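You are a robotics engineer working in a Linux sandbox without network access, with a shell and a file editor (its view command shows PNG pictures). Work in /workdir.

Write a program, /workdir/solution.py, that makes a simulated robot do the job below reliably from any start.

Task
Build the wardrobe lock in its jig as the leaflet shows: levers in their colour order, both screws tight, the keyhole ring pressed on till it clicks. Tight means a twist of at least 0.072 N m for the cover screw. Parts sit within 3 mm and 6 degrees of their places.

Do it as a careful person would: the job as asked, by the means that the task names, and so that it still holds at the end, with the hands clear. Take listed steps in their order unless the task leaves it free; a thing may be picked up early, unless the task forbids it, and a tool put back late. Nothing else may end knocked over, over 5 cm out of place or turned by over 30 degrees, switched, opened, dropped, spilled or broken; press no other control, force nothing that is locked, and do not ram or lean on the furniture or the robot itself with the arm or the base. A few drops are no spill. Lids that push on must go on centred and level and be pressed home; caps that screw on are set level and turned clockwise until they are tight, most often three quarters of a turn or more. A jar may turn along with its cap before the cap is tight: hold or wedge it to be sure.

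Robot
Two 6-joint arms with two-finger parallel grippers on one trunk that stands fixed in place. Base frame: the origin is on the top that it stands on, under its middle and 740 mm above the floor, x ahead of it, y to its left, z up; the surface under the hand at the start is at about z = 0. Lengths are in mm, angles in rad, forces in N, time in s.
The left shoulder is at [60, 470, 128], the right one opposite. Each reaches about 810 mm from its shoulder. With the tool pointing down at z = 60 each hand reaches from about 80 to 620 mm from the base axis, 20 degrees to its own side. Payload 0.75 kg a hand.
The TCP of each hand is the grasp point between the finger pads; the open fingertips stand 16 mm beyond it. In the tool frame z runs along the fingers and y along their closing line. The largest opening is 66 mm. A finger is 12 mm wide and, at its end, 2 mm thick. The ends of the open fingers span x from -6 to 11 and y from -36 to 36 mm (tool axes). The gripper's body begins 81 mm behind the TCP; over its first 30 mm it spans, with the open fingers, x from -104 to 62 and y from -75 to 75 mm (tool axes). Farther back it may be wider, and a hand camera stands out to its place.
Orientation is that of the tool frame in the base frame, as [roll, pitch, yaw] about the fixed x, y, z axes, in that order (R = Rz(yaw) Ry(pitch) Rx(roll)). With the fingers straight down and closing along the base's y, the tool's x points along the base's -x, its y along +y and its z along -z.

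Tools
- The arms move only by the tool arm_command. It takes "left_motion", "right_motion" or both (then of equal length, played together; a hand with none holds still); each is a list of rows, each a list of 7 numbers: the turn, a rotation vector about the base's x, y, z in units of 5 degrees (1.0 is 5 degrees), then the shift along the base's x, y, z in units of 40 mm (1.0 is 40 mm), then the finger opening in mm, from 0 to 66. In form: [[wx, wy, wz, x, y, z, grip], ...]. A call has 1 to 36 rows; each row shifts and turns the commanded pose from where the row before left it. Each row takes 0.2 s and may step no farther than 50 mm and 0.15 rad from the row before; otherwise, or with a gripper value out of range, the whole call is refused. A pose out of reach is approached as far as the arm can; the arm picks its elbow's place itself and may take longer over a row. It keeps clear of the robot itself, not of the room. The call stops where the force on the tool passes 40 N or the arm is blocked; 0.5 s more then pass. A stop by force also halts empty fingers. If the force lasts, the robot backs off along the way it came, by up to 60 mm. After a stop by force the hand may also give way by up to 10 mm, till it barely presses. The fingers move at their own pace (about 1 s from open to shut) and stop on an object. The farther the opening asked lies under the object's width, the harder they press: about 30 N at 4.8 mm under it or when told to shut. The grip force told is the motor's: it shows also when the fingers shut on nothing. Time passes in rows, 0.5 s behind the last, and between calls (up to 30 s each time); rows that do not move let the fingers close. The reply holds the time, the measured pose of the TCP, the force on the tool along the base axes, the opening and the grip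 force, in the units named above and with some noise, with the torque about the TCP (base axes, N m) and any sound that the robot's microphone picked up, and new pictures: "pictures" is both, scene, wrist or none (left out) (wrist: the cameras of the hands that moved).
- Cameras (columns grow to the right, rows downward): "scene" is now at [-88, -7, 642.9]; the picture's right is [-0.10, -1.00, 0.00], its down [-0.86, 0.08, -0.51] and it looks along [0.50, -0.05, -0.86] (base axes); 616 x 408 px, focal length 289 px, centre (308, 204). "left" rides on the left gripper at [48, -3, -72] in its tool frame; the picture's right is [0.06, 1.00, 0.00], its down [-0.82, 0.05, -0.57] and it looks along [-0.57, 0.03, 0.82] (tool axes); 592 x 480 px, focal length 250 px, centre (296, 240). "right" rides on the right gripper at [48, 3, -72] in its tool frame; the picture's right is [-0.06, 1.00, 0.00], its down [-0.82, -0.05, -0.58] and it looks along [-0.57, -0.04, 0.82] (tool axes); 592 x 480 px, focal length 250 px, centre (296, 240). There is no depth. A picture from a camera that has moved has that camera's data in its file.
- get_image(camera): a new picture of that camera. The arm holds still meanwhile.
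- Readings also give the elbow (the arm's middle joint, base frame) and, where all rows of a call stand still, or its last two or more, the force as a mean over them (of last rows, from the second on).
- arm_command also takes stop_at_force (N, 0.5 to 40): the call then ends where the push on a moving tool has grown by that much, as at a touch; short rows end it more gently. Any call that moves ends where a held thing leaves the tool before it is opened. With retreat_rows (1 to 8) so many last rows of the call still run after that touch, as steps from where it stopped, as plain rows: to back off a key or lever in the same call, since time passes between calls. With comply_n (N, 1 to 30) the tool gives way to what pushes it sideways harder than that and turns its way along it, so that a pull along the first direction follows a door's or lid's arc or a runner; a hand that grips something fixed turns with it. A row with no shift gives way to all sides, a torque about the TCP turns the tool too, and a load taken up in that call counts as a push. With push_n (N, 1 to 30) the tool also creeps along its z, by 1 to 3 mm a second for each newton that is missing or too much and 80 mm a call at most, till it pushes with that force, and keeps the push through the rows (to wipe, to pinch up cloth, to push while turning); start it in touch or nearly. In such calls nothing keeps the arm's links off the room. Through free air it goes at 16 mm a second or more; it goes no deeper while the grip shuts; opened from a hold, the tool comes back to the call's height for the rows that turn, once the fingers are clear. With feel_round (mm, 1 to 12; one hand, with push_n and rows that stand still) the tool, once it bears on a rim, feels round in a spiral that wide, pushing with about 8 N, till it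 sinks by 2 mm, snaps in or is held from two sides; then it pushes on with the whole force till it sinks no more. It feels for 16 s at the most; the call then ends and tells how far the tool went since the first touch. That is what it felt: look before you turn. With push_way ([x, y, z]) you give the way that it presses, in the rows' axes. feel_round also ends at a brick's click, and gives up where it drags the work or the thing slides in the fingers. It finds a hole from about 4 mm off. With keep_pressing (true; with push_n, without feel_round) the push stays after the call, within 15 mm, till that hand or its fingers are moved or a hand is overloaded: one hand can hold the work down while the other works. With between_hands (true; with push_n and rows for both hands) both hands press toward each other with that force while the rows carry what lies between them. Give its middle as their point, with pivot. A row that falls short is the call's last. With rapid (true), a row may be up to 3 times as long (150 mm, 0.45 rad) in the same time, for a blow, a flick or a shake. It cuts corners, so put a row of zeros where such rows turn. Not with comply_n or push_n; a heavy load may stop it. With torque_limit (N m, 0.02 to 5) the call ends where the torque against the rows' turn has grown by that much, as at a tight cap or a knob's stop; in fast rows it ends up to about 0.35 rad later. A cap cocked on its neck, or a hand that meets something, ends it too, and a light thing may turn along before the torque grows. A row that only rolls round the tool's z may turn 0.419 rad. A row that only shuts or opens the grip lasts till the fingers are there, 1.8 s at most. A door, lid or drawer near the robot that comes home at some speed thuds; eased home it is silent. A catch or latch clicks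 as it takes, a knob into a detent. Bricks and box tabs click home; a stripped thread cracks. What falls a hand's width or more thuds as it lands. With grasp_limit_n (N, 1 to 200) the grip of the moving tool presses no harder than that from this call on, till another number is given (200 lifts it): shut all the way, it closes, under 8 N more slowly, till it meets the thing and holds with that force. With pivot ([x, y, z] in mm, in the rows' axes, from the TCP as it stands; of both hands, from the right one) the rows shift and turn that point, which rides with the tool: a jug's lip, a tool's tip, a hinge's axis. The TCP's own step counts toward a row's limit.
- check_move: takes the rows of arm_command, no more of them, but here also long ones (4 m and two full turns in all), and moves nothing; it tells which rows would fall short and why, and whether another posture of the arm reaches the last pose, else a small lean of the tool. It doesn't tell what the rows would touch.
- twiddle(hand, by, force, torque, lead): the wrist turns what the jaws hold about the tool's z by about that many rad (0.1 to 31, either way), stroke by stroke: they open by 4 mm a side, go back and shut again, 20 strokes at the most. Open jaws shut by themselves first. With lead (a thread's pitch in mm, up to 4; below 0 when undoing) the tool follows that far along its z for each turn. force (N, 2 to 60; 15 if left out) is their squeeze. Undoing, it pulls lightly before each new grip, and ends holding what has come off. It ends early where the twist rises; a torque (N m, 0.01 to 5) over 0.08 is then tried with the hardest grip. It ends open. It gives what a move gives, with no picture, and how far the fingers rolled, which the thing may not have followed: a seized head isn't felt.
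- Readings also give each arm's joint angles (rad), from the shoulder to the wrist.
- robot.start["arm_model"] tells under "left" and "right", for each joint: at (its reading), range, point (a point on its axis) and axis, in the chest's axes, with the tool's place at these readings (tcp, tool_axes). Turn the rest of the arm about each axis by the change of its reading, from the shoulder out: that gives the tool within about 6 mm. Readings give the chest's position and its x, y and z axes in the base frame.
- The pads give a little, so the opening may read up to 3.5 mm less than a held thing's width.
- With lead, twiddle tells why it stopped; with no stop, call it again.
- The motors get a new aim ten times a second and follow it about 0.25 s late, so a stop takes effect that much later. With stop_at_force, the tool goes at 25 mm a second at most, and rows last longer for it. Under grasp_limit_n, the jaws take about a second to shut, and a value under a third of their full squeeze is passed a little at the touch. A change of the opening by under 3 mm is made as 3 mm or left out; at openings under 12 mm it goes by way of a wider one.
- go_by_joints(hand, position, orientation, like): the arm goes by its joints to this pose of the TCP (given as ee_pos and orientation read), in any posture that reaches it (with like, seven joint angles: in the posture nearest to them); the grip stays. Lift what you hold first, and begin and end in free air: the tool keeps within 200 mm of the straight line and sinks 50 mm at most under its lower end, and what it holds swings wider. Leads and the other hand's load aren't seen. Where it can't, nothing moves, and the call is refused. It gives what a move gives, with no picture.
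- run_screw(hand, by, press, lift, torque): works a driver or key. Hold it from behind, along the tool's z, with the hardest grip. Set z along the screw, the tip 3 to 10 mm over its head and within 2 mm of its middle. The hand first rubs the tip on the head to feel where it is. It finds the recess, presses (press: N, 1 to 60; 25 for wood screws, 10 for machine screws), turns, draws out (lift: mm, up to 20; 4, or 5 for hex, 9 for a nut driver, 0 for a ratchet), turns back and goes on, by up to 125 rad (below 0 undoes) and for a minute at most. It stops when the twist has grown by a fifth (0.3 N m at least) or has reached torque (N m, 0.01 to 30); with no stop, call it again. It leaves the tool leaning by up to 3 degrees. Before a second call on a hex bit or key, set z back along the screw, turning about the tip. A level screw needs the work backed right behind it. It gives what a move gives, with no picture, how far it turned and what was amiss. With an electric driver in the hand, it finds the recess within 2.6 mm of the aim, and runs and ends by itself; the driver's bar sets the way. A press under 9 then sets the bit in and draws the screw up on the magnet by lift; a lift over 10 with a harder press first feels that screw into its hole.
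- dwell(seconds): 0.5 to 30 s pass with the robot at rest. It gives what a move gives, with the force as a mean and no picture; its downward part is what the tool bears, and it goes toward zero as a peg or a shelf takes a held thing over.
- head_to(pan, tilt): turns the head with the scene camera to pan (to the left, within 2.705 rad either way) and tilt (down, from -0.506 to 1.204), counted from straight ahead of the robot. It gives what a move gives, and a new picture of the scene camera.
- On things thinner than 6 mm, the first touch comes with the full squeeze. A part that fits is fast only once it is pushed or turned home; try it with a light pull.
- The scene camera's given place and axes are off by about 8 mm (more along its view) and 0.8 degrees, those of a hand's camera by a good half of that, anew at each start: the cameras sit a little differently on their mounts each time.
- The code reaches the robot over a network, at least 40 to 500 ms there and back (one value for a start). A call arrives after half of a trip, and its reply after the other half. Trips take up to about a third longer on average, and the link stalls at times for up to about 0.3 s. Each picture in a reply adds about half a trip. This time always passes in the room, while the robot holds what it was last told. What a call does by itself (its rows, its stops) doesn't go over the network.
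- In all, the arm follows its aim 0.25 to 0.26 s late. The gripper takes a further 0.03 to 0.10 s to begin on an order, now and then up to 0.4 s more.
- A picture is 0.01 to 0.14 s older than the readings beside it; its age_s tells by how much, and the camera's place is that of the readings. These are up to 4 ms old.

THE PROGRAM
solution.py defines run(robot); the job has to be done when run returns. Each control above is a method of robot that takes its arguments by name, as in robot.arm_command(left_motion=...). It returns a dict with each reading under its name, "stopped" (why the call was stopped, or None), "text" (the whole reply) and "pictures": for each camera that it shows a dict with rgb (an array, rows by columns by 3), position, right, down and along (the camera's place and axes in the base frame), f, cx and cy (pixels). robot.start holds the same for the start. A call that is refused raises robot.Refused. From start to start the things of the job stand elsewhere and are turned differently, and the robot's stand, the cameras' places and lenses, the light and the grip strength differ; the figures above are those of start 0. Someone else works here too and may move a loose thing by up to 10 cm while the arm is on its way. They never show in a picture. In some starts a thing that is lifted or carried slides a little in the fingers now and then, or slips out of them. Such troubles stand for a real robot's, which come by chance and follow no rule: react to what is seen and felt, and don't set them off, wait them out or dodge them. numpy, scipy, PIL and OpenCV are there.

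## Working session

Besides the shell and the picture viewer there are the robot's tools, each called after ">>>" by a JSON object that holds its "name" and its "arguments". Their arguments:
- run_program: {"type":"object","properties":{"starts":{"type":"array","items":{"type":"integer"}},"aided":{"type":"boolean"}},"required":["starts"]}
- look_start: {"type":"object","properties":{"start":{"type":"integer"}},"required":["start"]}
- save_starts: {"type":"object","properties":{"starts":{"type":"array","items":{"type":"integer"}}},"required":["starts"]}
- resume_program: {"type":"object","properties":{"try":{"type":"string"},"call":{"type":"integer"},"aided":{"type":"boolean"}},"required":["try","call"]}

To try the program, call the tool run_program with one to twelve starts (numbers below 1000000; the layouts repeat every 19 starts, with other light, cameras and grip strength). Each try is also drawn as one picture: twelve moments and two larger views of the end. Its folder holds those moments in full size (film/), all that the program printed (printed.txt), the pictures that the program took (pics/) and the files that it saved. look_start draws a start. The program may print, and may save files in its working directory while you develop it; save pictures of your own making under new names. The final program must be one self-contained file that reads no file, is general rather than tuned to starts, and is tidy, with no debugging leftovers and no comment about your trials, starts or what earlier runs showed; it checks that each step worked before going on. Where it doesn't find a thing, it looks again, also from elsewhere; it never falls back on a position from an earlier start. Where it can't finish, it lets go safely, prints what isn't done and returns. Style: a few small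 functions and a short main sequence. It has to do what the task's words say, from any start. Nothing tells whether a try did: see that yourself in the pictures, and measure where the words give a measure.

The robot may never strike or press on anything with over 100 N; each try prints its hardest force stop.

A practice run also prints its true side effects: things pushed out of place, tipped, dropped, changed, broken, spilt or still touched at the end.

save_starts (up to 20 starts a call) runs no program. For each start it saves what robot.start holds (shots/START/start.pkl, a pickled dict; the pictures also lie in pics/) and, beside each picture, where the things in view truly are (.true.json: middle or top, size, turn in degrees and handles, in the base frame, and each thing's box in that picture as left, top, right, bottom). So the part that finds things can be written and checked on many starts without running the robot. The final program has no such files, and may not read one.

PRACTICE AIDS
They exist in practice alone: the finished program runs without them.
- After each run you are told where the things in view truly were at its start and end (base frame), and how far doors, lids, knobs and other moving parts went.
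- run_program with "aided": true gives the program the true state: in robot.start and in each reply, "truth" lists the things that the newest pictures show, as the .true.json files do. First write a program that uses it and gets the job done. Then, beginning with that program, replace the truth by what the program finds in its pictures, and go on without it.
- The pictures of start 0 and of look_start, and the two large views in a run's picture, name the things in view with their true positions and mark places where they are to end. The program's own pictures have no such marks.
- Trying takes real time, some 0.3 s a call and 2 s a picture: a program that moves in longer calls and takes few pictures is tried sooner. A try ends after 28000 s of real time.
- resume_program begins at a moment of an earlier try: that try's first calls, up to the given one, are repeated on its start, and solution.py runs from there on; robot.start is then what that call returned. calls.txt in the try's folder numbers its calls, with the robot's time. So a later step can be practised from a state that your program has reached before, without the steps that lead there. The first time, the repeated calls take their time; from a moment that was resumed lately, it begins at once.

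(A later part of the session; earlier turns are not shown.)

```bash
cd /workdir && cat src/60_find.py src/50_bench.py
```

```text
# ---------------------------------------------------------------- finding the parts

TABLE = np.stack(np.meshgrid(np.arange(-100, 620, 2), np.arange(-600, 420, 2), [0]), -1)[:, :, 0]


def painted_spots(view, part, allowed):
    """Allowed places that show a patch of the part's paint and size, the best first: score, place and yaw.

    The patch has to lie amid bare wood or, if the part has fallen, to be new.
    """
    spots = TABLE + (0, 0, np.mean(part.levels) + apply(part.rests[0], part.middle)[2])
    pixels = view.project(spots)
    like = view.likeness(part.paint, spots).astype("f4")
    known = view.sample(view.free, pixels, cv2.INTER_NEAREST) * allowed
    other = np.where(known, (norm(view.sample(view.contrast, pixels)[..., :2], axis=2) / 0.25).clip(0, 1), 0.3)
    if part.fallen:
        like, other = (like + 0.1) * view.sample(cv2.erode(view.fresh, np.ones((3, 3))), pixels), 0 * other
    line = np.arange(-(part.size[0] // 4) - 7, part.size[0] // 4 + 8) * 2
    cells, scores = np.stack(np.meshgrid(line, line, [0]), -1)[:, :, 0], []
    for yaw in range(0, 180, 10 if part.size[0] > 50 else 30):
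        outside = norm((np.abs(apply(turn("z", -yaw), cells))[..., :2] + 3 - np.array(part.size) / 2).clip(0), axis=2) - 3
        patch, band = outside < 0, (outside > 4) & (outside < 10)
        scores.append(cv2.filter2D(like, -1, patch / patch.sum()) * (1 - 0.8 * cv2.filter2D(other.astype("f4"), -1, band / band.sum())) ** 2)
    score = np.max(scores, 0)
    if part.shape is SCREW and not part.fallen:
        score = 0.4 * score + view.sample(view.specks, pixels)
    score = score * allowed * np.minimum(1, 330 / norm(spots - view.eye, axis=2)) ** 2
    peaks = (score > 0.005) & (score == cv2.dilate(score, np.ones((9, 9))))
    return sorted(zip(score[peaks], spots[peaks], np.argmax(scores, 0)[peaks] * 180 / len(scores)), key=lambda spot: -spot[0])


def judge(views, part, fit):
    """Add to a fit how sure it is to be the part, from its edges and its paint."""
    patch, fit.belief = apply(fit.T, part.patch), 0.0
    for view in views:
        if (shown := view.sees(patch)).sum() > 2:
            paint = view.likeness(part.paint, patch[None])[0, shown].mean()
            tint = np.median(view.sample(view.contrast, view.project(patch[None]))[0, shown], 0)
            nearest = min(LEVERS, key=lambda lever: norm((tint - lever[2]) * (1, 1, 0.6)))[0]
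            if "lever" not in part.name or nearest in part.name:
                fit.belief = max(fit.belief, fit.score * min(1, paint / 0.35, fit.count / 40) ** 0.5 * np.mean(shown) ** 0.2)
    return fit


def recognise(views, part, spot, yaw, solids=()):
    """The part's best fit with its paint about the spot and its length about the yaw, either way round."""
    sigma = spread(3, 2, 1, 8) if part.round and not part.fallen else spread(4, 4, 3, 3)
    large, fits = part.size[0] > 50, []
    span = 40 if large and part.fallen else 4 + 0.2 * part.size[0] + 8 * part.fallen
    for rest in part.rests:
        middle = apply(rest, part.middle)
        yaws = [0] if part.round and abs(rest[2, 2]) > 0.999 else np.arange(0, 360, 15 if part.round else 5)
        yaws = [a for a in yaws if not large or abs((a - yaw + 90) % 180 - 90) < 23 + 15 * part.fallen]
        for level in part.levels:
            place = pose(views[0].on_plane(views[0].project(spot), level + middle[2]))
            guesses = [place @ turn("z", a) @ pose(-middle) @ rest for a in yaws]
            fits.append(locate(views, part.shape, guesses, span, sigma, keep=3 - part.fallen))

    def leant(fit):
        about = pose(part.middle)
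        while part.leans:
            other = locate(views, part.shape, [fit.T @ about @ lean @ inv(about) for lean in part.leans], 5, sigma, (), (-4, 0, 4), 4)
            if other.merit < fit.merit + 0.01:
                break
            fit = other
        if part.fallen:
            fit = fit_edges(views, part.shape, fit.T, sigma, solids, (1.5, 1, 0.7), fit.T @ about)
        return judge(views, part, fit)
    return max(map(leant, sorted(fits, key=lambda fit: -fit.merit)[:1 + 4 * part.fallen]), key=lambda fit: fit.belief * fit.merit)


def candidates(part, views, allowed):
    """Fits of the part at the likeliest places in the views, the most convincing first."""
    spots = sorted(((*spot, view) for view in views for spot in painted_spots(view, part, allowed)), key=lambda s: -s[0])
    doubtful = []
    for score, spot, yaw, view in spots[:30]:
        fit = recognise([view], part, spot, yaw)
        if fit.belief > part.plain + 0.18:
            yield fit
        else:
            doubtful.append((fit.belief ** 3 * score, fit))
    yield from (fit for _, fit in sorted(doubtful, key=lambda pair: -pair[0]))


def look_at(bench, arm, spot):
    """Two close views of the spot, from above and then from aside."""
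    choices, views = list(bench.viewpoints(arm, spot, 150)), []

    def cost(choice):
        ray = unit(apply(choice[1], arm.mount[:3, 3]) - spot)
        apart = min([norm(ray - unit(view.eye - spot)) for view in views] + [0.55])
        return choice[0] - 4 * apart + 0.1 * norm(arm.joints(choice[1]) - arm.aim)
    while choices and len(views) < 2:
        views.append(bench.view_from(arm, min(choices, key=cost)[1]))
    return views


def inspect(bench, views, part, spot, allowed):
    """The part's best fit about the spot."""
    best = judge([], part, Fit(pose(spot)))
    near = allowed & (norm((TABLE - spot)[..., :2], axis=2) < (25 if part.fallen else 45))
    spots = painted_spots(views[0], part, near)[:3 - part.fallen] if views else []
    for score, place, yaw in spots:
        if score > 0.5 * spots[0][0] and best.belief < part.plain + 0.18 * (not part.fallen):
            best = max(best, recognise(views, part, place, yaw, bench.solids()), key=lambda fit: fit.belief)
    note('inspect', part.name, part.fallen, best.belief, 'tilt', tilt_of(best.T), err(part, best.T), true(part) * part.fallen)  #D
    return best


def open_table(bench, bar=(91, 53)):
    """The cells of the table where loose things may lie, bar those that are so near the jig's middle."""
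    barred = (np.abs(apply(inv(bench.jig), TABLE))[..., :2] < bar).all(2)
    on_stand = norm((TABLE - bench.arms[0].chain.shoulder)[..., :2], axis=2) < 110
    return bench.before_leaflets(TABLE) & (norm(TABLE, axis=2) > 55) & ~barred & ~on_stand


def search_after(bench, part, last):
    """Fits of a part that has left the hand: where it last was, then wherever something has changed nearby."""
    def fallen(place):
        return tumbled(part, (np.abs(apply(inv(bench.jig), place))[:2] < (105, 70)).all())
    spot = np.minimum(apply(last, part.middle), (1e4, 1e4, 25))
    views = look_at(bench, handiest(bench, part, last), spot)
    if views:
        fit = locate(views, part.shape, [last], 10, spread(4, 4, 5, 5), bench.solids(), (0, -5))
        note('refit', part.name, judge(views, part, fit).belief, err(part, fit.T), true(part))  #D
        yield judge(views, part, fit)
    nearby, around = norm((TABLE - spot)[..., :2], axis=2) < 140, lattice(60, 20) + spot * (1, 1, 0)
    earlier = sorted(bench.views, key=lambda view: -view.sees(around).mean() / norm(view.eye - spot))[:3]
    for before in bench.lock_views + earlier if norm(spot - bench.jig[:3, 3]) < 110 else earlier + bench.lock_views:
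        allowed = nearby & open_table(bench, (60, 38) if bench.built and before in earlier else (0, 0))
        view = bench.view_again(before)
        for score, place, _ in painted_spots(view, fallen(spot), allowed)[:2]:
            note('  change', score, place)  #D
            if score > 0.12:
                if norm((place - spot)[:2]) > 25:
                    spot, views = place, look_at(bench, handiest(bench, part, pose(place)), place)
                yield inspect(bench, [*views, view] if before in earlier else [view, *views], fallen(place), place, allowed)


def search(bench, part, last):
    """Fits of the part: where it last was or where the survey shows it, then where new surveys do."""
    if last is not None:
        best = judge([], part, Fit(last))
        for fit in search_after(bench, part, last):
            yield fit
            best = max(best, fit, key=lambda fit: fit.belief)
        best.belief += 0.08
        yield best
    for attempt in range(last is not None, 4):
        allowed, tried = open_table(bench, (60, 38)) if attempt else open_table(bench), []
        for guess in candidates(part, survey(bench, 330 - 30 * attempt) if attempt else bench.views, allowed):
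            spot = apply(guess.T, part.middle)
            if all(norm(spot - other) > 25 for other in tried):
                tried.append(spot)
                views = look_at(bench, handiest(bench, part, guess.T), spot)
                for kind in [part] + [tumbled(part, False)] * (attempt > 1):
                    yield inspect(bench, views, kind, spot, allowed)
            if len(tried) > attempt + 1:
                break


def find(bench, part, last=None, mistaken=()):
    """The pose of a loose part, other than the mistaken ones."""
    for fit in search(bench, part, last):
        ruled_out = [*mistaken, *(T for shape, T in bench.solids() if shape is part.shape)]
        if fit.belief > part.plain and all(norm(apply(fit.T - T, part.middle)) > 5 for T in ruled_out):
            return fit.T
    raise Unfinished(f"the {part.name} was not found")


# ---------------------------------------------------------------- the bench and the ways over it

TRAVEL_HEIGHT = 90
JIG_TOP = 12
APPROACH, RELEASE = 9, 4  # how much wider than a part the fingers open to take it and to let it go
RELAY = 8  # the cost of setting a part down on its way
# Balls round the hand in the tool's frame: x, y, z, radius.
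BODY = np.array([(-86, 0, -99, 24), (-86, 0, -125, 24), (-50, 0, -110, 28), (46, 0, -80, 20), (0, 0, -112, 32),
                 (0, 58, -99, 22), (0, -58, -99, 22), (0, 0, -150, 40), (0, 0, -200, 45),
                 (0, 35, -50, 26), (0, -35, -50, 26), (3, 30, 5, 10), (3, -30, 5, 10)])


class Bench:
    """What is known of the workplace."""

    def __init__(self, robot):
        self.robot, self.arms = robot, [Arm(robot, hand) for hand in ("right", "left")]
        self.jig, self.dice = np.eye(4), np.random.default_rng(0)
        self.views, self.lock_views = [], []  # the latest of the table, and of the lock as it should be
        self.built = {}  # the parts in the lock, with their poses in the jig's frame
        self.origins = {}  # where each thing lay, and how it was held, when it was first taken
        self.leaflets = np.array([(1e4, 0.0)])  # points along the feet of the leaflets, which lean back

    def solids(self, jig=None):
        """The shapes and poses of the jig and of the parts in it."""
        jig = self.jig if jig is None else jig
        return [(JIG, jig)] + [(part.shape, jig @ T) for part, T in self.built.items()]

    def before_leaflets(self, spots):
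        nearest = np.abs(self.leaflets[:, 1] - spots[..., 1:2].astype("f4")).argmin(-1)
        return spots[..., 0] < self.leaflets[nearest, 0] + 5

    def room(self, arm, q):
        """How far the arm stays from the leaflets, the mast, its own stand and the things on the table."""
        places, _, tool = arm.chain.frames(q + arm.offsets)
        x, y, z = np.vstack([apply(tool, BODY[:, :3]), np.linspace(places[3], places[2], 4)]).T
        radius = np.r_[BODY[:, 3], [40] * 4]
        ahead = (self.leaflets[:, :1] + 0.35 * z - x).clip(0) * 0.94
        leaflet = np.sqrt(ahead ** 2 + (self.leaflets[:, 1:] - y) ** 2 + (z - 270).clip(0) ** 2).min(0)
        mast = np.hypot(x, y) - np.where(z < 75, 45, 25)
        stand = np.maximum(np.hypot(x - places[0, 0], y - places[0, 1]) - 100, z - 170)
        table = np.where(np.r_[BODY[:, 2] < -60, [True] * 4], z - np.where(x < self.jig[0, 3] - 70, 11, 22), 1e3)
        return (np.min([leaflet, mast, stand, table], 0) - radius).min()

    def aloft(self, arm, q):
        """Joint angles over q with the fingertips at the height of travel."""
        tool = arm.tool_at(q)
        tool = raised(tool, max(0, TRAVEL_HEIGHT - apply(tool, TIP)[2]))
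        inward = unit((arm.chain.shoulder - tool[:3, 3]) * (1, 1, 0))
        for step in (0, 10, -10, 20, -20, 35, -35, 50, -50):
            if within_reach(above := arm.joints(pose(step * inward) @ tool)):
                return above
        return np.clip(arm.joints(tool), LOW, HIGH)

    def way(self, arm, q):
        """Joint waypoints to q at the height of travel, round the leaflets and the mast."""
        start, end = self.aloft(arm, arm.aim), self.aloft(arm, q)
        inner = arm.joints(shift(270, -200 * arm.chain.sense, 170) @ DOWN)
        middle = self.aloft(arm, (start + end) / 2)
        corners = [np.r_[inner[:5], roll] for roll in (start[5], end[5])]
        enough = min(25, self.room(arm, start) - 3, self.room(arm, end) - 3)
        for via in ([middle], corners[:1], corners[1:], corners):
            way = [start, *via, end]
            if all(self.room(arm, between) > enough for a, b in zip(way, way[1:]) for between in np.linspace(a, b, 9)):
                break
        return way

    def clear(self, but=None):
        """Send the arms home, all but one."""
        for arm in self.arms:
            if arm is not but and np.abs(arm.aim - arm.home).max() > 0.15:
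                arm.send(sum((arm.rows(q) for q in self.way(arm, arm.home)), []))

    def go(self, arm, T):
        """Travel to T and come down on it. False if the move was cut short."""
        self.clear(but=arm)
        top = arm.joints(backed(T, 32))
        near = norm(arm.tool[:2, 3] - T[:2, 3]) < 12 and np.abs(top - arm.aim)[3:].max() < 0.25
        rows = sum((arm.rows(q) for q in ([] if near else self.way(arm, top))), [])
        if not arm.send(rows + arm.descent(T, 32) + arm.rest()):
            return False
        arm.aim = arm.read
        return True

    def view_from(self, arm, T):
        arm.opening = OPEN
        self.go(arm, T)
        return arm.look()

    def view_again(self, before):
        """A view from where an earlier one was taken, which marks what has changed."""
        before.arm.opening = OPEN
        self.go(before.arm, before.tool)
        before.arm.settle(before.tool, tolerance=2)
        view = before.arm.look()
        view.compare(before)
        note(' again', before.index, view.fresh.sum())  #D
        return view

    def strain(self, arm, T, rise=32):
        """A cost for working at T: infinite if the arm cannot, high if it is cramped there."""
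        low, high = arm.joints(T), arm.joints(backed(T, rise))
        if not (within_reach(low) and within_reach(high)):
            return np.inf
        room = self.room(arm, low)
        stretch = max(0, 0.95 - high[2]) ** 2 * 8 + max(0, -0.1 - high[1]) * 6 + 0.03 * low[5] ** 2
        return np.inf if room < 0 else stretch + 6 * np.exp(-room / 10)

    def viewpoints(self, arm, target, distance):
        """Tool poses that show the target clear of the fingers, each with a cost."""
        ray = arm.mount[:3, :3] @ unit(np.array([0, -0.42, 1]))
        for yaw in range(-180, 180, 15):
            for pitch in (-25, -11, 5, 20, 35):
                T = turn("z", yaw) @ turn("y", -pitch) @ DOWN
                T[:3, 3] = target - T[:3, :3] @ (arm.mount[:3, 3] + ray * distance)
                if apply(T, TIP)[2] > 54 and np.isfinite(cost := self.strain(arm, T)):
                    yield cost + 4 * (1 + T[2, :3] @ ray), T
```

```bash
cd /workdir && cat hooks.py exp.py res.py cases.py drops.py n.sh mv.py; ls runs | tail -12
```

```text
# ---- development hooks
import pickle, time, traceback, os
np.set_printoptions(precision=1, suppress=True, linewidth=170)
LOG = dict(looks=[], truth={}, notes=[], marks={}, moves=[])
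CALLS, SIM, WALL, LIMIT = [0], [0], time.time(), [1e9]
def note(*a):
    line = '%d/%d ' % (CALLS[0], len(LOG['looks']) - 1) + ' '.join('%.2f' % x if isinstance(x, float) else str(np.array(x) if isinstance(x, list) else x) for x in a)
    LOG['notes'].append(line)
def _truths(part):
    key = {'case': 'lock case', 'bolt': 'lock bolt', 'cover': 'lock cover', 'screwdriver': 'cross screwdriver'}.get(part.name, 'cover screw' if 'screw' in part.name else part.name.replace(' lever', ' lock lever'))
    return [t for t in LOG.get('now') or [] if t['name'] == key]
def true(part): return [(t['centre'], t['yaw'], t['tilt']) for t in _truths(part)].__repr__().replace('.0', '')
def err(part, T):
    p = part.shape.points; c = apply(T, (p.min(0) + p.max(0)) / 2 + [0, 0, -1 if part.shape is COVER or 'lever' in part.name else 0])
    return min([c - t['centre'] for t in _truths(part)], key=norm, default=c)
def state(bench):
    return dict(jig=bench.jig, leaflets=bench.leaflets, built={p.name: T for p, T in bench.built.items()},
                arms=[(a.offsets, a.mount, a.aim, a.opening) for a in bench.arms], views=[v.index for v in bench.views], lock_views=[v.index for v in bench.lock_views], call=CALLS[0])
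def checkpoint(bench, name):
    LOG['marks'][name] = state(bench); note('==== done', name, 'wall %.0f cpu %.0f sim %.0f' % (time.time() - WALL, time.process_time(), SIM[0]))
class Spy:
    def __init__(s, robot): s._r = robot; s.start = robot.start; s.Refused = robot.Refused; s.note(robot.start)
    def note(s, r):
        if r.get('pictures') and 'truth' in r: LOG['now'] = r['truth']
    def __getattr__(s, name):
        def call(**k):
            r = getattr(s._r, name)(**k); CALLS[0] += 1; s.note(r); assert time.time() - WALL < LIMIT[0], 'dev time limit'; SIM[0] = r.get('time_s', SIM[0])
            if r['stopped'] or 'out of reach' in r['text']: note('   !!', name, r['stopped'], [l for l in r['text'].split('\n') if 'out of reach' in l].__repr__())
            for l in r['text'].split('\n'):
                if l.startswith(('sound', 'heard')) or 'microphone' in l: note('   ))', l)
            return r
        return call
def restore(robot, run, mark, parts):
    L = pickle.load(open('/workdir/runs/%s/log.pkl' % run, 'rb')); S = L['marks'][mark]
    b = Bench(SimpleNamespace(start=L['start'])); b.robot = robot; b.jig, b.leaflets = S['jig'], S['leaflets']
    LOG['start'] = L['start']; LOG['bench'] = b
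    for a, (a.offsets, a.mount, a.aim, a.opening) in [(a, x) for a, x in zip(b.arms, S['arms'])]: a.robot, a.reply = robot, robot.start; a.aim, a.opening = a.read, min(66, a.width)
    b.built = {p: S['built'][p.name] for p in parts if p.name in S['built']}
    for i in S['views'] + S['lock_views']:
        l = L['looks'][i]; LOG['looks'].append(l)
        v = View(dict(rgb=cv2.imdecode(l['jpg'], 1), f=l['f'], cx=296, cy=240, right=[1, 0, 0], down=[0, 1, 0], along=[0, 0, 1], position=[0, 0, 0]), l['camera'])
        mask_fingers(v, l['tool'], l['width']); v.index = len(LOG['looks']) - 1; v.tool, v.arm = l['tool'], b.arms[l['h'] == 'left']
        (b.views if i in S['views'] else b.lock_views).append(v)
    return b
_look = Arm.look
def look(self):
    v = _look(self)
    LOG['looks'].append(dict(h=self.hand, call=CALLS[0], jpg=cv2.imencode('.jpg', self.picture['rgb'], [cv2.IMWRITE_JPEG_QUALITY, 96, cv2.IMWRITE_JPEG_SAMPLING_FACTOR, cv2.IMWRITE_JPEG_SAMPLING_FACTOR_444])[1], f=self.picture['f'], camera=v.camera, tool=self.tool, width=self.width, truth=LOG.get('now')))
    v.index = len(LOG['looks']) - 1
    return v
Arm.look = look
_send = Arm.send
def send(self, rows, **k):
    aim = self.aim.copy(); ok = _send(self, rows, **k); r = self.reply
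    LOG['moves'].append((CALLS[0], self.hand, ok and 'push_n' not in k, aim, self.read, r[self.hand + '_contact_force'], r[self.hand + '_wrist_torque'], self.width, r[self.hand + '_grasp_force']))
    return ok
Arm.send = send
_run = run
def run(robot):
    t = time.process_time(); LOG['start'] = robot.start
    try: _run(Spy(robot))
    except Exception: print(traceback.format_exc()[-400:])
    print('cpu %.0f' % (time.process_time() - t), 'looks', len(LOG['looks']), 'calls', CALLS[0])
    if 'bench' in LOG: LOG['end'] = state(LOG.pop('bench'))
    pickle.dump(LOG, open('log.pkl', 'wb')); open('notes.txt', 'w').write('\n'.join(LOG['notes']) + '\n')
def screws(): return str([(t['centre'], t['yaw'], t['tilt']) for t in LOG.get('now') or [] if 'screw' in t['name'] and 'cross' not in t['name'] and t['centre'][2] > 20]).replace('.0', '')
def extra(r): return ' | '.join(l for l in r['text'].split('\n') if not l.startswith(('time_s', 'left_', 'right_', 'chest', 'head', 'left joints', 'right joints')))
def tw(T): return to_twist(T) * [1, 1, 1, 57.3, 57.3, 57.3]


def _run(robot):
    parts = list_parts(); screw = parts[11]; LIMIT[0] = 900
    bench = restore(robot, '055_start10', 'cover secured', parts)
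    arm = fetch(bench, screw)
    tool = placing(bench, arm, screw, inv(arm.held))[1]
    seat = screw.seat @ turn("z", yaw_of(inv(bench.jig) @ tool @ arm.held))
    bench.go(arm, raised(tool, 18))
    goal = line_up(bench, arm, screw, shift(y=7) @ seat)
    top = goal[2, 3] + arm.lower(goal, 6); arm.lift(15)
    goal = line_up(bench, arm, screw, seat); goal[2, 3] = top
    keys = apply(arm.held, screw.keys); Y = goal[:3, 1]; X = np.cross(Y, (0, 0, -1))
    note('X', X, 'Y', Y)
    def at(): d = (apply(arm.tool, keys) - apply(goal, keys))[0]; return np.array([d @ X, d @ Y, d[2]])
    def probe(x, y, sweep):
        T = pose(x * X + y * Y) @ goal
        arm.settle(raised(T, 7), keys, tolerance=0.4, rise=20)
        arm.send(arm.rows(arm.joints(raised(arm.tool, -at()[2] - 2)), 4)); out = [at()]
        if sweep and at()[2] > -1.2:
            places, axes, tool = arm.chain.frames(arm.read + arm.offsets)
            way = np.r_[0, 0, 0, np.linalg.lstsq(np.cross(axes, apply(tool, keys) - places)[3:5].T, Y)[0], 0]; start = arm.aim
            for s, n in ((3, 3), (-3, 5), (5, 6), (-5, 7), (0, 3)):
                arm.send(arm.rows(start + s * way, n)); out.append(at())
                if at()[2] < -1.2: break
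        if at()[2] < -1.2:
            arm.send(arm.rows(arm.joints(raised(arm.tool, -3.5)), 3)); out.append(at())
        arm.lift(12)
        if sweep: arm.look()
        note('PROBE', x, y, *out, screws() * sweep)
    for x, y in [(0., 0.), (.7, 0.), (-.7, 0.), (1.4, 0.), (-1.4, 0.), (0., .7), (0., -.7), (0., 1.4), (0., -1.4)]: probe(x, y, False)
    for x, y in [(0., 2.), (0., -2.), (.8, 1.5), (-.8, -1.5), (1.6, 1.5), (-1.6, 1.5), (2.4, 0.), (-2.4, 0.), (0., 0.)]: probe(x, y, True)


# ---- resume (development only)
def _run(robot):
    parts = list_parts(); P = {p.name: p for p in parts + [DRIVER]}
    _, run, mark, names = min(CASES, key=lambda c: abs(c[0] - robot.start['time_s']))
    note('resume', run); LIMIT[0] = 900
    bench = restore(robot, run, mark, parts)
    for arm in bench.arms: let_go(arm, OPEN) if arm.tool[2, 3] < 120 else 0
    for i, name in enumerate(names):
        part = P[name]
        if 'lever' in name: k = 4 + sum('lever' in p.name for p in bench.built); part = replace(part, seat=parts[k].seat, entry=parts[k].entry)
        install(bench, part, None if i else bench.jig @ part.seat)
CASES=[(421,'050_start0','case',['bolt']),(342,'050_start2','case',['bolt']),(745,'050_start1','blue lever',['purple lever'])]


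# ---- reduced job with deliberate drops (development only)
DROP_RATE, N_LEVERS, FAST, LIMIT[0] = 0.6, 2, True, 3600
_list_parts, _put, _drive, _calibrate, _run_down = list_parts, put, drive, calibrate, run_down
RNG, DROPPED = [None], set()
def list_parts():
    P = _list_parts(); RNG[0] = np.random.default_rng(int(abs(sum(LOG['start']['left_ee_pos']) * 10)) + int(WALL) // 600)
    levers = [P[4 + i] for i in sorted(RNG[0].choice(6, N_LEVERS, replace=False))]
    return P[:4] + [replace(l, seat=P[4 + i].seat, entry=P[4 + i].entry) for i, l in enumerate(levers)] + P[10:]
def maybe_drop(bench, arm, part, T):
    r = RNG[0]
    if part.name in DROPPED: return
    DROPPED.add(part.name)
    if r.random() > DROP_RATE * (0.4 if part.shape in (CASE, COVER) else 1): return
    aside = r.normal(0, r.choice([2, 2, 20, 40]), 2)
    T = shift(*aside, r.uniform(0, 30) if norm(aside) < 8 else 32) @ T
    if not within_reach(arm.joints(raised(T, 32))): return
    bench.go(arm, T)
    last, arm.held = arm.tool @ arm.held, None
    arm.grip(part.width + 12); note('#### DROP', part.name, aside, last[2, 3])
    raise Slipped(arm, last)
def put(bench, arm, part):
    maybe_drop(bench, arm, part, raised(placing(bench, arm, part, inv(arm.held))[1], part.entry + 10))
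    return _put(bench, arm, part)
def drive(bench, arm, loose):
    if loose:
        stand_driver(bench, arm)
        maybe_drop(bench, arm, DRIVER, raised(arm.tool, -20))
    if FAST and loose:
        for s in loose: aim_driver(bench, arm, s); arm.lift(22)
        loose.clear()
    _drive(bench, arm, loose)
def run_down(bench, screw):
    if FAST and 'second' in screw.name: return True
    return _run_down(bench, screw)
#!/bin/bash
# n.sh run from-pattern [exclude] [count]
awk "/$2/{f=1} f" runs/$1/notes.txt | grep -Ev "${3:-XXXX}" | sed 's/  */ /g; s/\[ /[/g; s/ \]/]/g; s/stopped in row.*the torque grew.*/TQ/; s/the force on the tool passed its limit at/FORCE/; s/(the readings are from.*//; s/approached as far as the arm can//' | cut -c1-170 | head -${4:-1000}
from dev import *
def mv(run,c0,c1):
    b,L,P=bench_of(run); A={a.hand:a for a in b.arms}; f=lambda v:' '.join('%.1f'%x for x in v)
    for m in L['moves']:
        if c0<=m[0]<=c1:
            a=A[m[1]]; r=apply(inv(b.jig)@a.tool_at(m[4]),TIP)
            print(m[0], f(r),'| lead',f(apply(inv(b.jig)@a.tool_at(m[3]),TIP)-r),'| F',f(m[5]), '| w',m[7])
if __name__=='__main__': mv(sys.argv[1],int(sys.argv[2]),int(sys.argv[3]))
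049_start2
050_start0
050_start1
050_start2
051_start0
052_start1
053_start0
054_start1
055_start10
055_start13
055_start17
056_start10
```

```bash
cd /workdir && cat src/30_view.py src/32_search.py src/80_driver.py; grep PROBE runs/056_start10/notes.txt | sed 's/  */ /g; s/\[ /[/g' | cut -c1-220; head -3 runs/056_start10/calls.txt; grep -n "cover secured" runs/055_start*/notes.txt
```

```text
# ---------------------------------------------------------------- pictures and edge fits

class View:
    """A picture with the pose of its camera, and masks of what the fingers leave free and of what is new in it."""

    def __init__(self, picture, camera=None):
        self.rgb, self.f = picture["rgb"], picture["f"]
        self.centre = np.array([picture["cx"], picture["cy"]]) - 0.5
        axes = np.array([picture["right"], picture["down"], picture["along"]]).T
        self.camera = pose(picture["position"], axes) if camera is None else camera
        self.free, self.fresh = np.ones((2, *self.rgb.shape[:2]), "u1")
        self.arm = self.tool = None
        image = cv2.GaussianBlur(self.rgb.astype("f4"), (0, 0), 0.7)
        self.level = np.median(image[:200:3, ::3])
        self.log = np.log(image + 0.5 * self.level + 2)
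        grain = norm(np.diff(self.log[:200:2], axis=1), axis=2)
        self.faint = max(0.03, 3.5 * np.median(grain))
        self.fields = {}

    @property
    def eye(self):
        return self.camera[:3, 3]

    @cached_property
    def tint(self):
        """Each pixel's warmth (red over blue), greenness and brightness, as logarithms."""
        r, g, b = np.moveaxis(np.log(cv2.GaussianBlur(self.rgb.astype("f4"), (0, 0), 0.8) + 0.06 * self.level + 1), 2, 0)
        return np.dstack([r - b, 2 * g - r - b, (r + g + b) / 3]).astype("f4")

    @cached_property
    def contrast(self):
        """The tint less that of the bare wood nearby."""
        warmth, green, _ = np.moveaxis(self.tint, 2, 0)
        wood = ((warmth - 0.12) / 0.2).clip(0, 1) ** 2 * (np.abs(green - 0.08) < 0.11) * self.free
        sums = np.dstack([self.tint * wood[..., None], wood]).astype("f4")
        sums = cv2.blur(sums, (51, 51)) + 0.15 * sums.mean((0, 1)) + 1e-6
        return self.tint - sums[..., :3] / sums[..., 3:]

    @cached_property
    def specks(self):
        """How much each pixel looks like a small grey thing: colder than wood, with edges that run every way."""
        def blur(image, by):
            return cv2.GaussianBlur(image.astype("f4"), (0, 0), by)
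        slope = np.dstack(np.gradient(self.tint[..., 2]))
        dx, dy = np.moveaxis(slope / (norm(slope, axis=2, keepdims=True) + 0.06), 2, 0)
        xx, yy, xy = blur(dx * dx, 3.5), blur(dy * dy, 3.5), blur(dx * dy, 3.5)
        grey = (blur(self.contrast[..., 0], 1.5) / -0.2).clip(0, 1)
        return blur(grey, 2) * (xx + yy - np.hypot(xx - yy, 2 * xy)) * cv2.erode(self.free, np.ones((9, 9)))

    def compare(self, before):
        """Count as new only what differs from an earlier view from about the same place."""
        ground = np.array([self.on_plane(self.centre + (u, v), 15) for u in (-150, 150) for v in (-150, 0)])
        warp = cv2.getPerspectiveTransform(*(view.project(ground).astype("f4") for view in (before, self)))
        old = cv2.warpPerspective(before.log, warp, self.free.shape[::-1], borderMode=cv2.BORDER_REPLICATE)
        new = self.log - np.median((self.log - old)[self.free > 0], 0)
        gap = np.maximum(new - cv2.dilate(old, np.ones((3, 3))), cv2.erode(old, np.ones((3, 3))) - new).max(2)
        changed = cv2.blur((gap / self.faint).clip(0, 2), (3, 3)) > 0.9
        self.fresh = cv2.dilate(changed * self.free, np.ones((5, 5)))

    def likeness(self, paint, points):
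        """How well the picture has the paint's contrast at the points, from 0 to 1."""
        pixels, hue = self.project(points), np.array(paint[:2])
        contrast = self.sample(self.contrast, pixels)
        if norm(hue) > 0.45:  # a strong colour may be stronger still
            contrast[..., :2] /= np.maximum(1, contrast[..., :2] @ hue / (hue @ hue))[..., None]
        off = (contrast - paint) / np.r_[0.06 + 0.33 * np.abs(hue), 0.38]
        return np.exp(-0.5 * (off ** 2).sum(-1)) * self.sample(self.free, pixels, cv2.INTER_NEAREST)

    def project(self, points):
        p = apply(inv(self.camera), points)
        return self.f * p[..., :2] / np.maximum(p[..., 2:], 1) + self.centre

    def on_plane(self, pixel, z):
        ray = self.camera[:3, :3] @ np.r_[(pixel - self.centre) / self.f, 1]
        return self.eye + ray * (z - self.eye[2]) / min(ray[2], -0.05)

    def sample(self, image, pixels, how=cv2.INTER_LINEAR):
        return cv2.remap(image, pixels.astype("f4"), None, how)

    def sees(self, points):
        pixels = self.project(points).reshape(1, -1, 2)
        inside = ((pixels > 3) & (pixels < np.array(self.free.shape[::-1]) - 4)).all(2)
        return (inside & (self.sample(self.free, pixels, cv2.INTER_NEAREST) > 0))[0]

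    def edge_field(self, slack):
        """For eight directions: how sure it is that such an edge passes near each pixel."""
        if slack not in self.fields:
            dx, dy = (cv2.Sobel(self.log, cv2.CV_32F, 1 - k, k) / 8 for k in (0, 1))
            xx, yy, xy = (dx * dx).sum(2), (dy * dy).sum(2), (dx * dy).sum(2)
            power, way = xx + yy, 0.5 * np.arctan2(2 * xy, xx - yy)
            ridge = power > 0.4 * cv2.dilate(power, np.ones((3, 3)))
            strength = self.fresh * ridge * power / (power + (1.5 * self.faint) ** 2)
            near = cv2.getStructuringElement(cv2.MORPH_ELLIPSE, (2 * int(slack) + 1,) * 2)
            layers = []
            for k in range(8):
                layer = cv2.dilate(strength * np.cos(way - k * np.pi / 8).astype("f4") ** 8, near)
                layer = cv2.GaussianBlur(layer, (0, 0), 0.5 * slack)
                layer -= 0.5 * cv2.blur(layer, (25, 25))
                layer[self.free == 0] = layer[:, [0, -1]] = layer[[0, -1]] = 0.2
                layers.append(layer)
            self.fields[slack] = np.array(layers)
        return self.fields[slack]

    def find_edges(self, pixels, normals, reach):
        """Offset of the likeliest edge along each normal, and its strength from 0 to 1."""
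        s = np.arange(-np.ceil(2 * reach) - 1, np.ceil(2 * reach) + 1.1, 0.5)
        line = pixels[:, None] + normals[:, None] * s[:, None]
        across = normals[:, None, ::-1] * (1, -1)
        profile = sum(self.sample(self.log, line + k * across) for k in (-1, 0, 1)) / 3
        slope = norm(profile[:, 2:] - profile[:, :-2], axis=2)
        before, here, after = slope[:, :-2], slope[:, 1:-1], slope[:, 2:]
        strength = (here >= before) * (here > after) * here ** 2 / (here ** 2 + self.faint ** 2)
        liking = strength * here ** 0.3 * np.exp(-0.5 * (s[2:-2] / reach) ** 2)
        best = np.arange(len(pixels)), liking.argmax(1)
        bend = np.minimum(before[best] + after[best] - 2 * here[best], -1e-6)
        offset = s[2:-2][best[1]] + np.clip(0.25 * (before[best] - after[best]) / bend, -0.3, 0.3)
        return offset, strength[best] * self.sample(self.fresh, pixels[None], cv2.INTER_NEAREST)[0]


def visible_edges(view, shape, T, others=(), cropped=True):
    """The shape's edge points and tangents that the view shows, in the shape's frame."""
    eye = apply(inv(T), view.eye)
    points, tangents = shape.edges(eye)
    keep = norm(np.cross(tangents, unit(points - eye)), axis=1) > 0.25
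    if cropped:
        keep &= view.sees(apply(T, points))
    for other, place in [(shape, T), *others]:
        if keep.any():
            keep[keep] = ~other.hides(apply(inv(place) @ T, points[keep]), apply(inv(place), view.eye))
    return points[keep], tangents[keep]


def edge_terms(view, points, tangents, T, reach):
    """Pixel offsets to the edges found, their strengths, and their slopes to a twist of T."""
    seen = inv(view.camera) @ T
    p = apply(seen, points)
    pixels = view.f * p[:, :2] / p[:, 2:] + view.centre
    t = tangents @ seen[:3, :3].T
    normals = unit(t[:, :2] - p[:, :2] / p[:, 2:] * t[:, 2:])[:, ::-1] * (1, -1)
    offset, strength = view.find_edges(pixels, normals, reach)
    slope = np.c_[normals, -(normals * p[:, :2]).sum(1) / p[:, 2]] * view.f / p[:, 2:] @ seen[:3, :3]
    return offset, strength, np.c_[slope, np.cross(points, slope)]


class Fit:
    """A fitted pose T, with the share of its edges that were found (score), their number and
    the information matrix about a twist of T."""

    def __init__(self, T, score=0.0, count=0, information=np.zeros((6, 6))):
        self.T, self.score, self.count, self.information = T, score, count, information
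        self.merit = score * count / (count + 10)


def fit_edges(views, shape, T, sigma, others=(), reaches=(4, 3, 2, 1.5, 1, 1, 0.7, 0.7), about=None):
    """Fit the shape's pose from the guess T, which is good to sigma in the frame about."""
    frame = np.eye(4) if about is None else inv(T) @ about
    R, lever = frame[:3, :3], np.cross(np.eye(3), frame[:3, 3])
    to_frame = np.block([[R.T, -R.T @ lever], [np.zeros((3, 3)), R.T]]) / np.array(sigma)[:, None]
    prior, guess = to_frame.T @ to_frame, T
    for i, reach in enumerate(reaches):
        if i % 3 == 0:
            shown = [(view, *visible_edges(view, shape, T, others)) for view in views]
        terms = [edge_terms(*seen, T, reach) for seen in shown if len(seen[1])]
        if not terms:
            return Fit(guess)
        offset, strength, slope = (np.concatenate(part) for part in zip(*terms))
        step, away = np.zeros(6), to_twist(inv(guess) @ T)
        for _ in range(3):
            weight = strength / (1 + ((offset - slope @ step) / (0.6 * reach)) ** 2) ** 2 / max(1, reach) ** 2
            information = slope.T * weight @ slope
            step = np.linalg.solve(information + prior, slope.T @ (weight * offset) - prior @ away)
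        T = T @ from_twist(step)
    score = np.mean(strength * np.exp(-0.5 * ((offset - slope @ step) / 0.7) ** 2))
    return Fit(T, score, len(offset), information)


def search_edges(view, shape, guesses, offsets, others=(), slack=1.5, keep=3):
    """The poses, among the guesses shifted by the offsets, whose edges match the picture best."""
    field, found = view.edge_field(slack), []
    moves = (offsets @ view.camera[:3, :3]).astype("f4")

    def match(p, layer, moves):
        x, y, z = p.T.astype("f4")[:, None] + moves.T[..., None]
        u, v = ((w / z * view.f + float(c) + 0.5).astype("i4").clip(0, n - 1) for w, c, n in zip((x, y), view.centre, field.shape[::-1]))
        return field.take((layer * field.shape[1] + v) * field.shape[2] + u).mean(1)

    for T in guesses:
        points, tangents = visible_edges(view, shape, T, others, cropped=False)
        thin = slice(None, None, len(points) // 120 + 1)
        seen = inv(view.camera) @ T
        p, t = apply(seen, points[thin]), tangents[thin] @ seen[:3, :3].T
        if len(p) < 6 or p[:, 2].min() < 20:
            continue
        way = t[:, :2] - p[:, :2] / p[:, 2:] * t[:, 2:]
        layer = np.round(np.arctan2(way[:, 0], -way[:, 1]) * 8 / np.pi).astype("i4") % 8
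        thin = slice(None, None, len(p) // 35 + 1)
        likely = match(p[thin], layer[thin], moves).argsort()[-100:]
        score, near = match(p, layer, moves[likely]), offsets[likely]
        for _ in range(keep):
            best = score.argmax()
            found.append((score[best], pose(near[best]) @ T))
            score[norm(near - near[best], axis=1) < 2 * slack * p[0, 2] / view.f + 1] = -1
    return [T for _, T in sorted(found, key=lambda hit: -hit[0])[:keep]]


def lattice(span, step, heights=(0,)):
    """Offsets within a level disc, at each of the heights."""
    line = np.arange(-(span // step), span // step + 0.5) * step
    grid = np.stack(np.meshgrid(line, line, heights), -1).reshape(-1, 3)
    return grid[norm(grid[:, :2], axis=1) <= span + step / 2]


def locate(views, shape, guesses, span, sigma, others=(), heights=(0,), keep=3):
    """Search round the guesses in the first view, then fit the best matches to all. Returns the best fit."""
    view = views[0]
    per_pixel = apply(inv(view.camera), guesses[0][:3, 3])[2] / view.f
    step = max(1.5 * per_pixel, span / 25)
    slack = min(4, max(1.5, round(step / max(per_pixel, 0.1))))
    matches = search_edges(view, shape, guesses, lattice(span, step, heights), others, slack, keep)
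    reaches = (slack + len(views), slack + len(views) - 1, 2, 1.5, 1, 1, 0.7, 0.7)
    fits = [fit_edges(views, shape, T, sigma, others, reaches, pose(apply(T, shape.points.mean(0)))) for T in matches]
    return max(fits, key=lambda fit: fit.merit, default=Fit(guesses[0]))


# ---------------------------------------------------------------- the screwdriver

def pitch_of(held):
    """The angle between the held driver and the tool's axis."""
    return np.degrees(np.arctan2(held[0, 2], -held[2, 2]))


def swing(bench, arm, corner, start, end):
    """Set the driver's tip in the corner and move the hand on an arc about it, so that the driver
    swivels between the loosened pads. start and end are its lean from upright and the grasp's pitch."""
    poses = [corner @ turn("y", -lean) @ grasp_pose(DRIVER, 0, pitch) for lean, pitch in np.linspace(start, end, 9)]
    behind = pose(-10 * corner[:3, 0]) @ poses[0]
    bench.go(arm, raised(behind, 30))
    arm.settle(behind, tolerance=2)
    arm.send(sum((arm.rows(arm.joints(T), 4) for T in poses), []), grasp_limit_n=12)
    note('  swung', tw(inv(poses[-1]) @ arm.tool), arm.width)  #D
    arm.send(arm.rest(5), grasp_limit_n=200)


def sight_driver(arm):
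    """Correct the driver's pose in the fingers."""
    about, T = arm.tool @ pose(apply(arm.held, DRIVER.grip)), arm.tool @ arm.held
    if not holding(arm, DRIVER):
        raise Slipped(arm, T)
    slid = [about @ shift(x, 0, z) @ turn("y", a) @ turn("x", b) @ inv(about) @ T
            for x in (-6, -3, 0, 3) for z in (-4, 0, 4) for a in range(-8, 9, 2) for b in (-2, 0, 2)]
    fit = locate([arm.look()], SCREWDRIVER, slid, 1.5, spread(1.5, 1.5, 3, 3), keep=6)
    arm.held = inv(arm.tool) @ fit.T
    note(' driver', fit.score, fit.count, arm.held[:3, 3], apply(arm.held, DRIVER.grip))  #D


def stand_driver(bench, arm):
    """Stand the held driver up along the tool's axis, against the case's wall."""
    pitch = pitch_of(arm.held)
    swing(bench, arm, bench.jig @ DRIVER.seat, (max(10, pitch - 38), pitch), (0, -1.2))
    arm.send(arm.rows(arm.joints(pose(12 * bench.jig[:3, 0]) @ raised(arm.tool, 4)), 2))
    arm.held = shift(-3, 0, -2) @ inv(grasp_pose(DRIVER, 0, 0))
    arm.lift(45)
    sight_driver(arm)


def return_driver(bench, arm):
    """Lay the driver down where it was at first. Returns its pose."""
    home, first = bench.origins[DRIVER]
    roll = np.degrees(np.arcsin((home @ inv(first))[2, 1]))
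    corner = shift(*home[:2, 3], 3) @ turn("z", np.degrees(np.arctan2(-home[1, 2], -home[0, 2]))) @ turn("x", roll)
    swing(bench, arm, corner, (max(20, pitch_of(arm.held) - 20), pitch_of(arm.held)), (85, pitch_of(first)))
    let_go(arm, DRIVER.width + APPROACH)
    return home
70/31 PROBE 0.00 0.00 [-0.2 -0. -0.2] 
73/31 PROBE 0.70 0.00 [0.4 -0.6 0.2] 
81/31 PROBE -0.70 0.00 [-0.7 0.1 -2. ] [-1. 0.1 -4.7] 
86/31 PROBE 1.40 0.00 [1.5 -0.6 0.5] 
90/31 PROBE -1.40 0.00 [-1.1 -0.1 0.3] 
96/31 PROBE 0.00 0.70 [-0. 0.1 0.6] 
103/31 PROBE 0.00 -0.70 [-0.2 -1.2 0.7] 
108/31 PROBE 0.00 1.40 [0.8 1. 0.7] 
112/31 PROBE 0.00 -1.40 [-0. -1.2 0.7] 
125/32 PROBE 0.00 2.00 [-0.7 2.6 0.7] [0.1 3.2 0.6] [0.4 3. 0.6] [0.4 4.9 0.7] [1. 1.5 0.6] [1.1 1.1 0.6] [([287, 61, 50], -102, 2)]
134/33 PROBE 0.00 -2.00 [0. -2.2 0.5] [-0.8 0.9 -1.5] [-0.8 0.1 -4.7] [([286, 62, 43], -104, 1)]
146/34 PROBE 0.80 1.50 [0.6 1.2 0.5] [1. 3.7 0.5] [1.5 3.2 0.4] [2. 5.7 0.2] [2.8 1.1 0.1] [2.9 0.4 0.1] [([288, 64, 47], -105, 1)]
152/35 PROBE -0.80 -1.50 [-0.8 -1.9 0. ] [-0.9 0.4 -2.5] [-0.6 0.3 -4.7] [([286, 61, 45], -105, 1)]
1 3.4 s arm_command
2 5.0 s arm_command
3 6.2 s head_to
runs/055_start10/notes.txt:124:305/71 ==== done cover secured wall 506 cpu 78 sim 703
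runs/055_start13/notes.txt:170:373/100 ==== done cover secured wall 675 cpu 109 sim 996
```

```bash
cd /workdir && for r in runs/04[4-9]* runs/05*; do awk '/inspect (first|second) screw|refit (first|second) screw/{f=1} /==== done (first|second) screw/{f=0} f&&/ miss /{m=1} f&&m&&/ down /{print; m=0}' $r/notes.txt 2>/dev/null | sed 's/  */ /g; s/\[ /[/g' | cut -c1-110 | head -12 | sed "s|^|$(basename $r) |"; done | head -50
```

```text
047_start3 588/132 down [14. 5.2 3.7 3.5 3.4 3.3]
047_start3 597/134 down [13.8 6.4 3.3 0.8 0.6]
047_start3 660/154 down [13.1 6.1 4.3 4.2 4.2 4.1]
047_start3 668/156 down [12.9 6.5 3.3 1.2 -0.5]
055_start10 414/99 down [13.1 6.2 4.2 4.2 3.7 3.3 2.8]
055_start10 425/101 down [13.5 7.6 4.8 4.3 3.8 3. 2.3 -0.7]
055_start10 480/112 down [12.8 5.8 3.6 2.6 2.5 2.6 2.5]
055_start10 493/114 down [13.5 7.1 4.7 4.6 4.5 4.3 4.2 4. 2.9 1.9]
055_start10 513/117 down [15.1 5.4 3.2 2. 2. 2. 1.1 0.6]
055_start13 479/125 down [13.2 5.6 3.5 1.5 1.5 1.4 1.4]
055_start13 489/127 down [15.9 5.8 4.7 4.4 4.2 0.6]
055_start13 529/137 down [12.3 6.2 3.8 0.6]
055_start13 544/140 down [16.5 6.2 3.4 2.1 1.2 0.9 0.6]
055_start13 666/179 down [13.1 5. 2.3 1.8 1.6 1.4 1.3]
055_start13 678/181 down [15.7 5.9 4.3 3.9 3.9 3.4 2.6 -0.1]
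055_start13 706/188 down [12.7 6.1 4.1 1.4 -0.5]
055_start13 713/190 down [18.4 5.4 3.5 0.7]
056_start10 58/29 down [12.4 6.4 3.9 3.8 3.8 3.7]
```

```bash
cd /workdir && python mv.py 056_start10 126 152; cat dev.py | head -40; cat tsc.py
```

```text
126 -39.8 -20.1 40.9 | lead -0.7 -0.1 -2.1 | F -1.3 0.1 3.5 | w 7.8
127 -41.3 -20.2 37.2 | lead 0.8 -0.0 1.6 | F -1.5 0.0 2.9 | w 7.8
128 -40.0 -19.8 40.4 | lead -0.5 -0.4 -1.6 | F 0.9 -2.3 4.1 | w 7.8
129 -40.1 -20.3 39.9 | lead -0.4 0.1 -1.1 | F -0.1 -2.9 4.8 | w 7.8
130 -40.6 -20.4 32.3 | lead 0.5 0.0 -2.5 | F -0.5 -8.4 9.1 | w 7.8
131 -38.0 -18.7 30.3 | lead -0.1 0.4 -0.5 | F -0.9 -1.5 4.7 | w 7.8
132 -38.6 -19.2 27.1 | lead 0.6 0.6 -0.4 | F 0.3 -4.4 6.0 | w 7.6
133 -40.0 -19.0 32.9 | lead 5.6 1.4 24.6 | F 0.6 -2.8 -7.1 | w 7.6
135 -39.6 -17.1 39.1 | lead 0.9 0.0 -0.3 | F 0.4 -2.6 5.1 | w 7.6
136 -38.0 -17.0 38.6 | lead -0.7 -0.1 0.2 | F -0.9 -2.3 4.9 | w 7.6
137 -39.8 -17.0 37.3 | lead 1.1 -0.1 1.5 | F 0.7 -5.9 3.2 | w 7.6
138 -38.5 -17.3 40.5 | lead -0.2 0.2 -1.7 | F -0.5 -1.6 4.7 | w 7.6
139 -38.7 -17.4 32.3 | lead 0.3 0.1 -2.5 | F 0.0 -7.8 9.0 | w 7.6
140 -37.4 -15.4 32.2 | lead 0.9 0.3 -2.5 | F -0.6 -6.5 9.6 | w 7.6
141 -38.1 -15.5 32.2 | lead -2.3 -3.9 -2.3 | F 2.7 -7.5 7.8 | w 7.6
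142 -36.8 -13.4 32.0 | lead 1.6 -0.3 -2.2 | F -1.5 -12.4 14.7 | w 7.6
143 -40.4 -16.2 31.9 | lead -1.3 -4.7 -2.0 | F 2.9 -5.3 8.6 | w 7.8
144 -41.0 -16.5 31.8 | lead 2.5 -0.8 -2.1 | F -3.9 10.5 6.8 | w 7.8
145 -41.6 -16.4 36.2 | lead 4.7 0.4 25.2 | F 0.9 -0.8 -7.5 | w 7.8
147 -39.7 -20.7 38.1 | lead 0.2 0.3 0.7 | F -0.5 -0.2 4.3 | w 7.8
148 -39.8 -20.6 31.8 | lead 0.1 -0.0 -2.0 | F -0.3 -1.1 7.7 | w 7.8
149 -38.2 -19.1 29.2 | lead 0.5 0.6 0.5 | F 0.3 -2.4 4.9 | w 7.8
150 -38.5 -19.0 27.1 | lead 0.3 -0.1 -1.3 | F -0.3 -2.8 7.3 | w 7.6
151 -39.0 -18.4 34.9 | lead 4.3 0.8 21.7 | F -0.7 2.6 -5.7 | w 7.6
import glob,pickle,sys,json,time
for _f in sorted(glob.glob('/workdir/src/*.py')):
    exec(compile(open(_f).read(),_f,'exec'))
from ds import *
np.set_printoptions(precision=2,suppress=True,linewidth=160)
def overlay(view,items,s=3,box=None,others=(),label=None,margin=15):
    im=view.rgb; allp=[]
    for shape,T in items:
        P,t=visible_edges(view,shape,T,others)
        if len(P): allp.append(view.project(apply(T,P)))
    allp=np.vstack(allp) if allp else np.array([[0,0],[591,479.]])
    if box is None:
        x0,y0=np.maximum(allp.min(0)-margin,0).astype(int); x1,y1=np.minimum(allp.max(0)+margin,im.shape[1::-1]).astype(int)
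    else: x0,y0,x1,y1=box
    if s>20: s=s/max(x1-x0,y1-y0)
    c=crop(im,x0,y0,x1,y1,s,label,0,0.7)
    for u,v in allp:
        cv2.circle(c,(int((u-x0+.5)*s*16-8),int((v-y0+.5)*s*16-8)),12,(255,0,0),-1,cv2.LINE_AA,4)
    return c
def bundle(make,params,free,obs,iters=8,reaches=(3,2,1.5,1,1,.8,.7,.7),psig=1.0):
    """obs: list of [view,T]; refines params and poses"""
    p0=dict(params)
    for it in range(iters):
        reach=reaches[min(it,len(reaches)-1)]
        sh=make(params); eps=1e-4
        shs=[make({**params,k:params[k]+eps}) for k in free]
        n=len(free); H=np.eye(n)/psig**2; g=np.array([p0[k]-params[k] for k in free])/psig**2
        back=[];sc=[]
        for o in obs:
            view,T=o[:2]
            f=fit_edges([view],sh,T,spread(10,10,5,5),reaches=(reach,reach)); T=o[1]=f.T; sc.append(f.score)
            eye=apply(inv(T),view.eye); P,t=sh.edges(eye)
            keep=view.sees(apply(T,P))&(norm(np.cross(t,unit(P-eye)),axis=1)>.25)&~sh.hides(P,eye)
            off,st,J=edge_terms(view,P[keep],t[keep],T,reach)
            K=[]
            for s2 in shs:
                P2,_=s2.edges(eye)
                K.append(((P2-P)[keep]/eps*J[:,:3]).sum(1) if len(P2)==len(P) else np.zeros(keep.sum()))
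            K=np.array(K).T; w=st/(1+(off/(.6*reach))**2)**2
            A=J.T*w@J+np.diag(1/spread(10,10,5,5)**2); B=J.T*w@K
from dev import *
def one(a):
    run,idx,name=a
    b,L,P=bench_of(run); part=P[name]; b.built={p:T for p,T in b.built.items() if 'screw' not in p.name and 'ring' not in p.name}
    views=[look_view(L['looks'][i]) for i in idx]
    for v in views: v.camera=b.jig@inv(sight_lock(b,v)[0])@v.camera
    spot=apply(b.jig@part.seat,(0,0,8)); out=[]; fits=[]
    for t in (0,40,64,77,180):
        f=recognise(views,replace(tumbled(part,True),rests=[resting(part,turn('y',t))],levels=(30,35)),spot,0,b.solids()); fits.append(f)
        out.append('%d:%.2f/%.2f'%(t,f.belief,f.score))
    f=max(fits,key=lambda f:f.belief*f.merit)
    tr=min([t for t in L['looks'][idx[0]]['truth'] if t['name']=='cover screw'],key=lambda t:norm(t['centre']-spot))
    print(run[-2:],idx,*out,apply(f.T,(0,0,7)).round(),'true',tr['centre'],tr['tilt'])
    u,v=views[0].project(spot).astype(int); u1,v1=views[1].project(spot).astype(int)
    return [crop(views[0].rgb,u-24,v-24,u+24,v+24,4,None,0),overlay(views[0],[(SCREW,f.T)],4,(u-24,v-24,u+24,v+24)),crop(views[1].rgb,u1-24,v1-24,u1+24,v1+24,4,None,0),overlay(views[1],[(SCREW,f.T)],4,(u1-24,v1-24,u1+24,v1+24))]
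from multiprocessing import Pool
C=[('055_start10',[104,105],'second screw'),('055_start10',[122,123],'first screw'),('055_start10',[84,85],'first screw'),('055_start10',[120,121],'second screw'),('055_start13',[130,131],'first screw'),('055_start13',[133,134],'first screw'),('055_start13',[184,185],'second screw'),('055_start13',[182,183],'first screw')]
with Pool(2) as p: grid(sum(p.map(one,C,1),[]),8)
```

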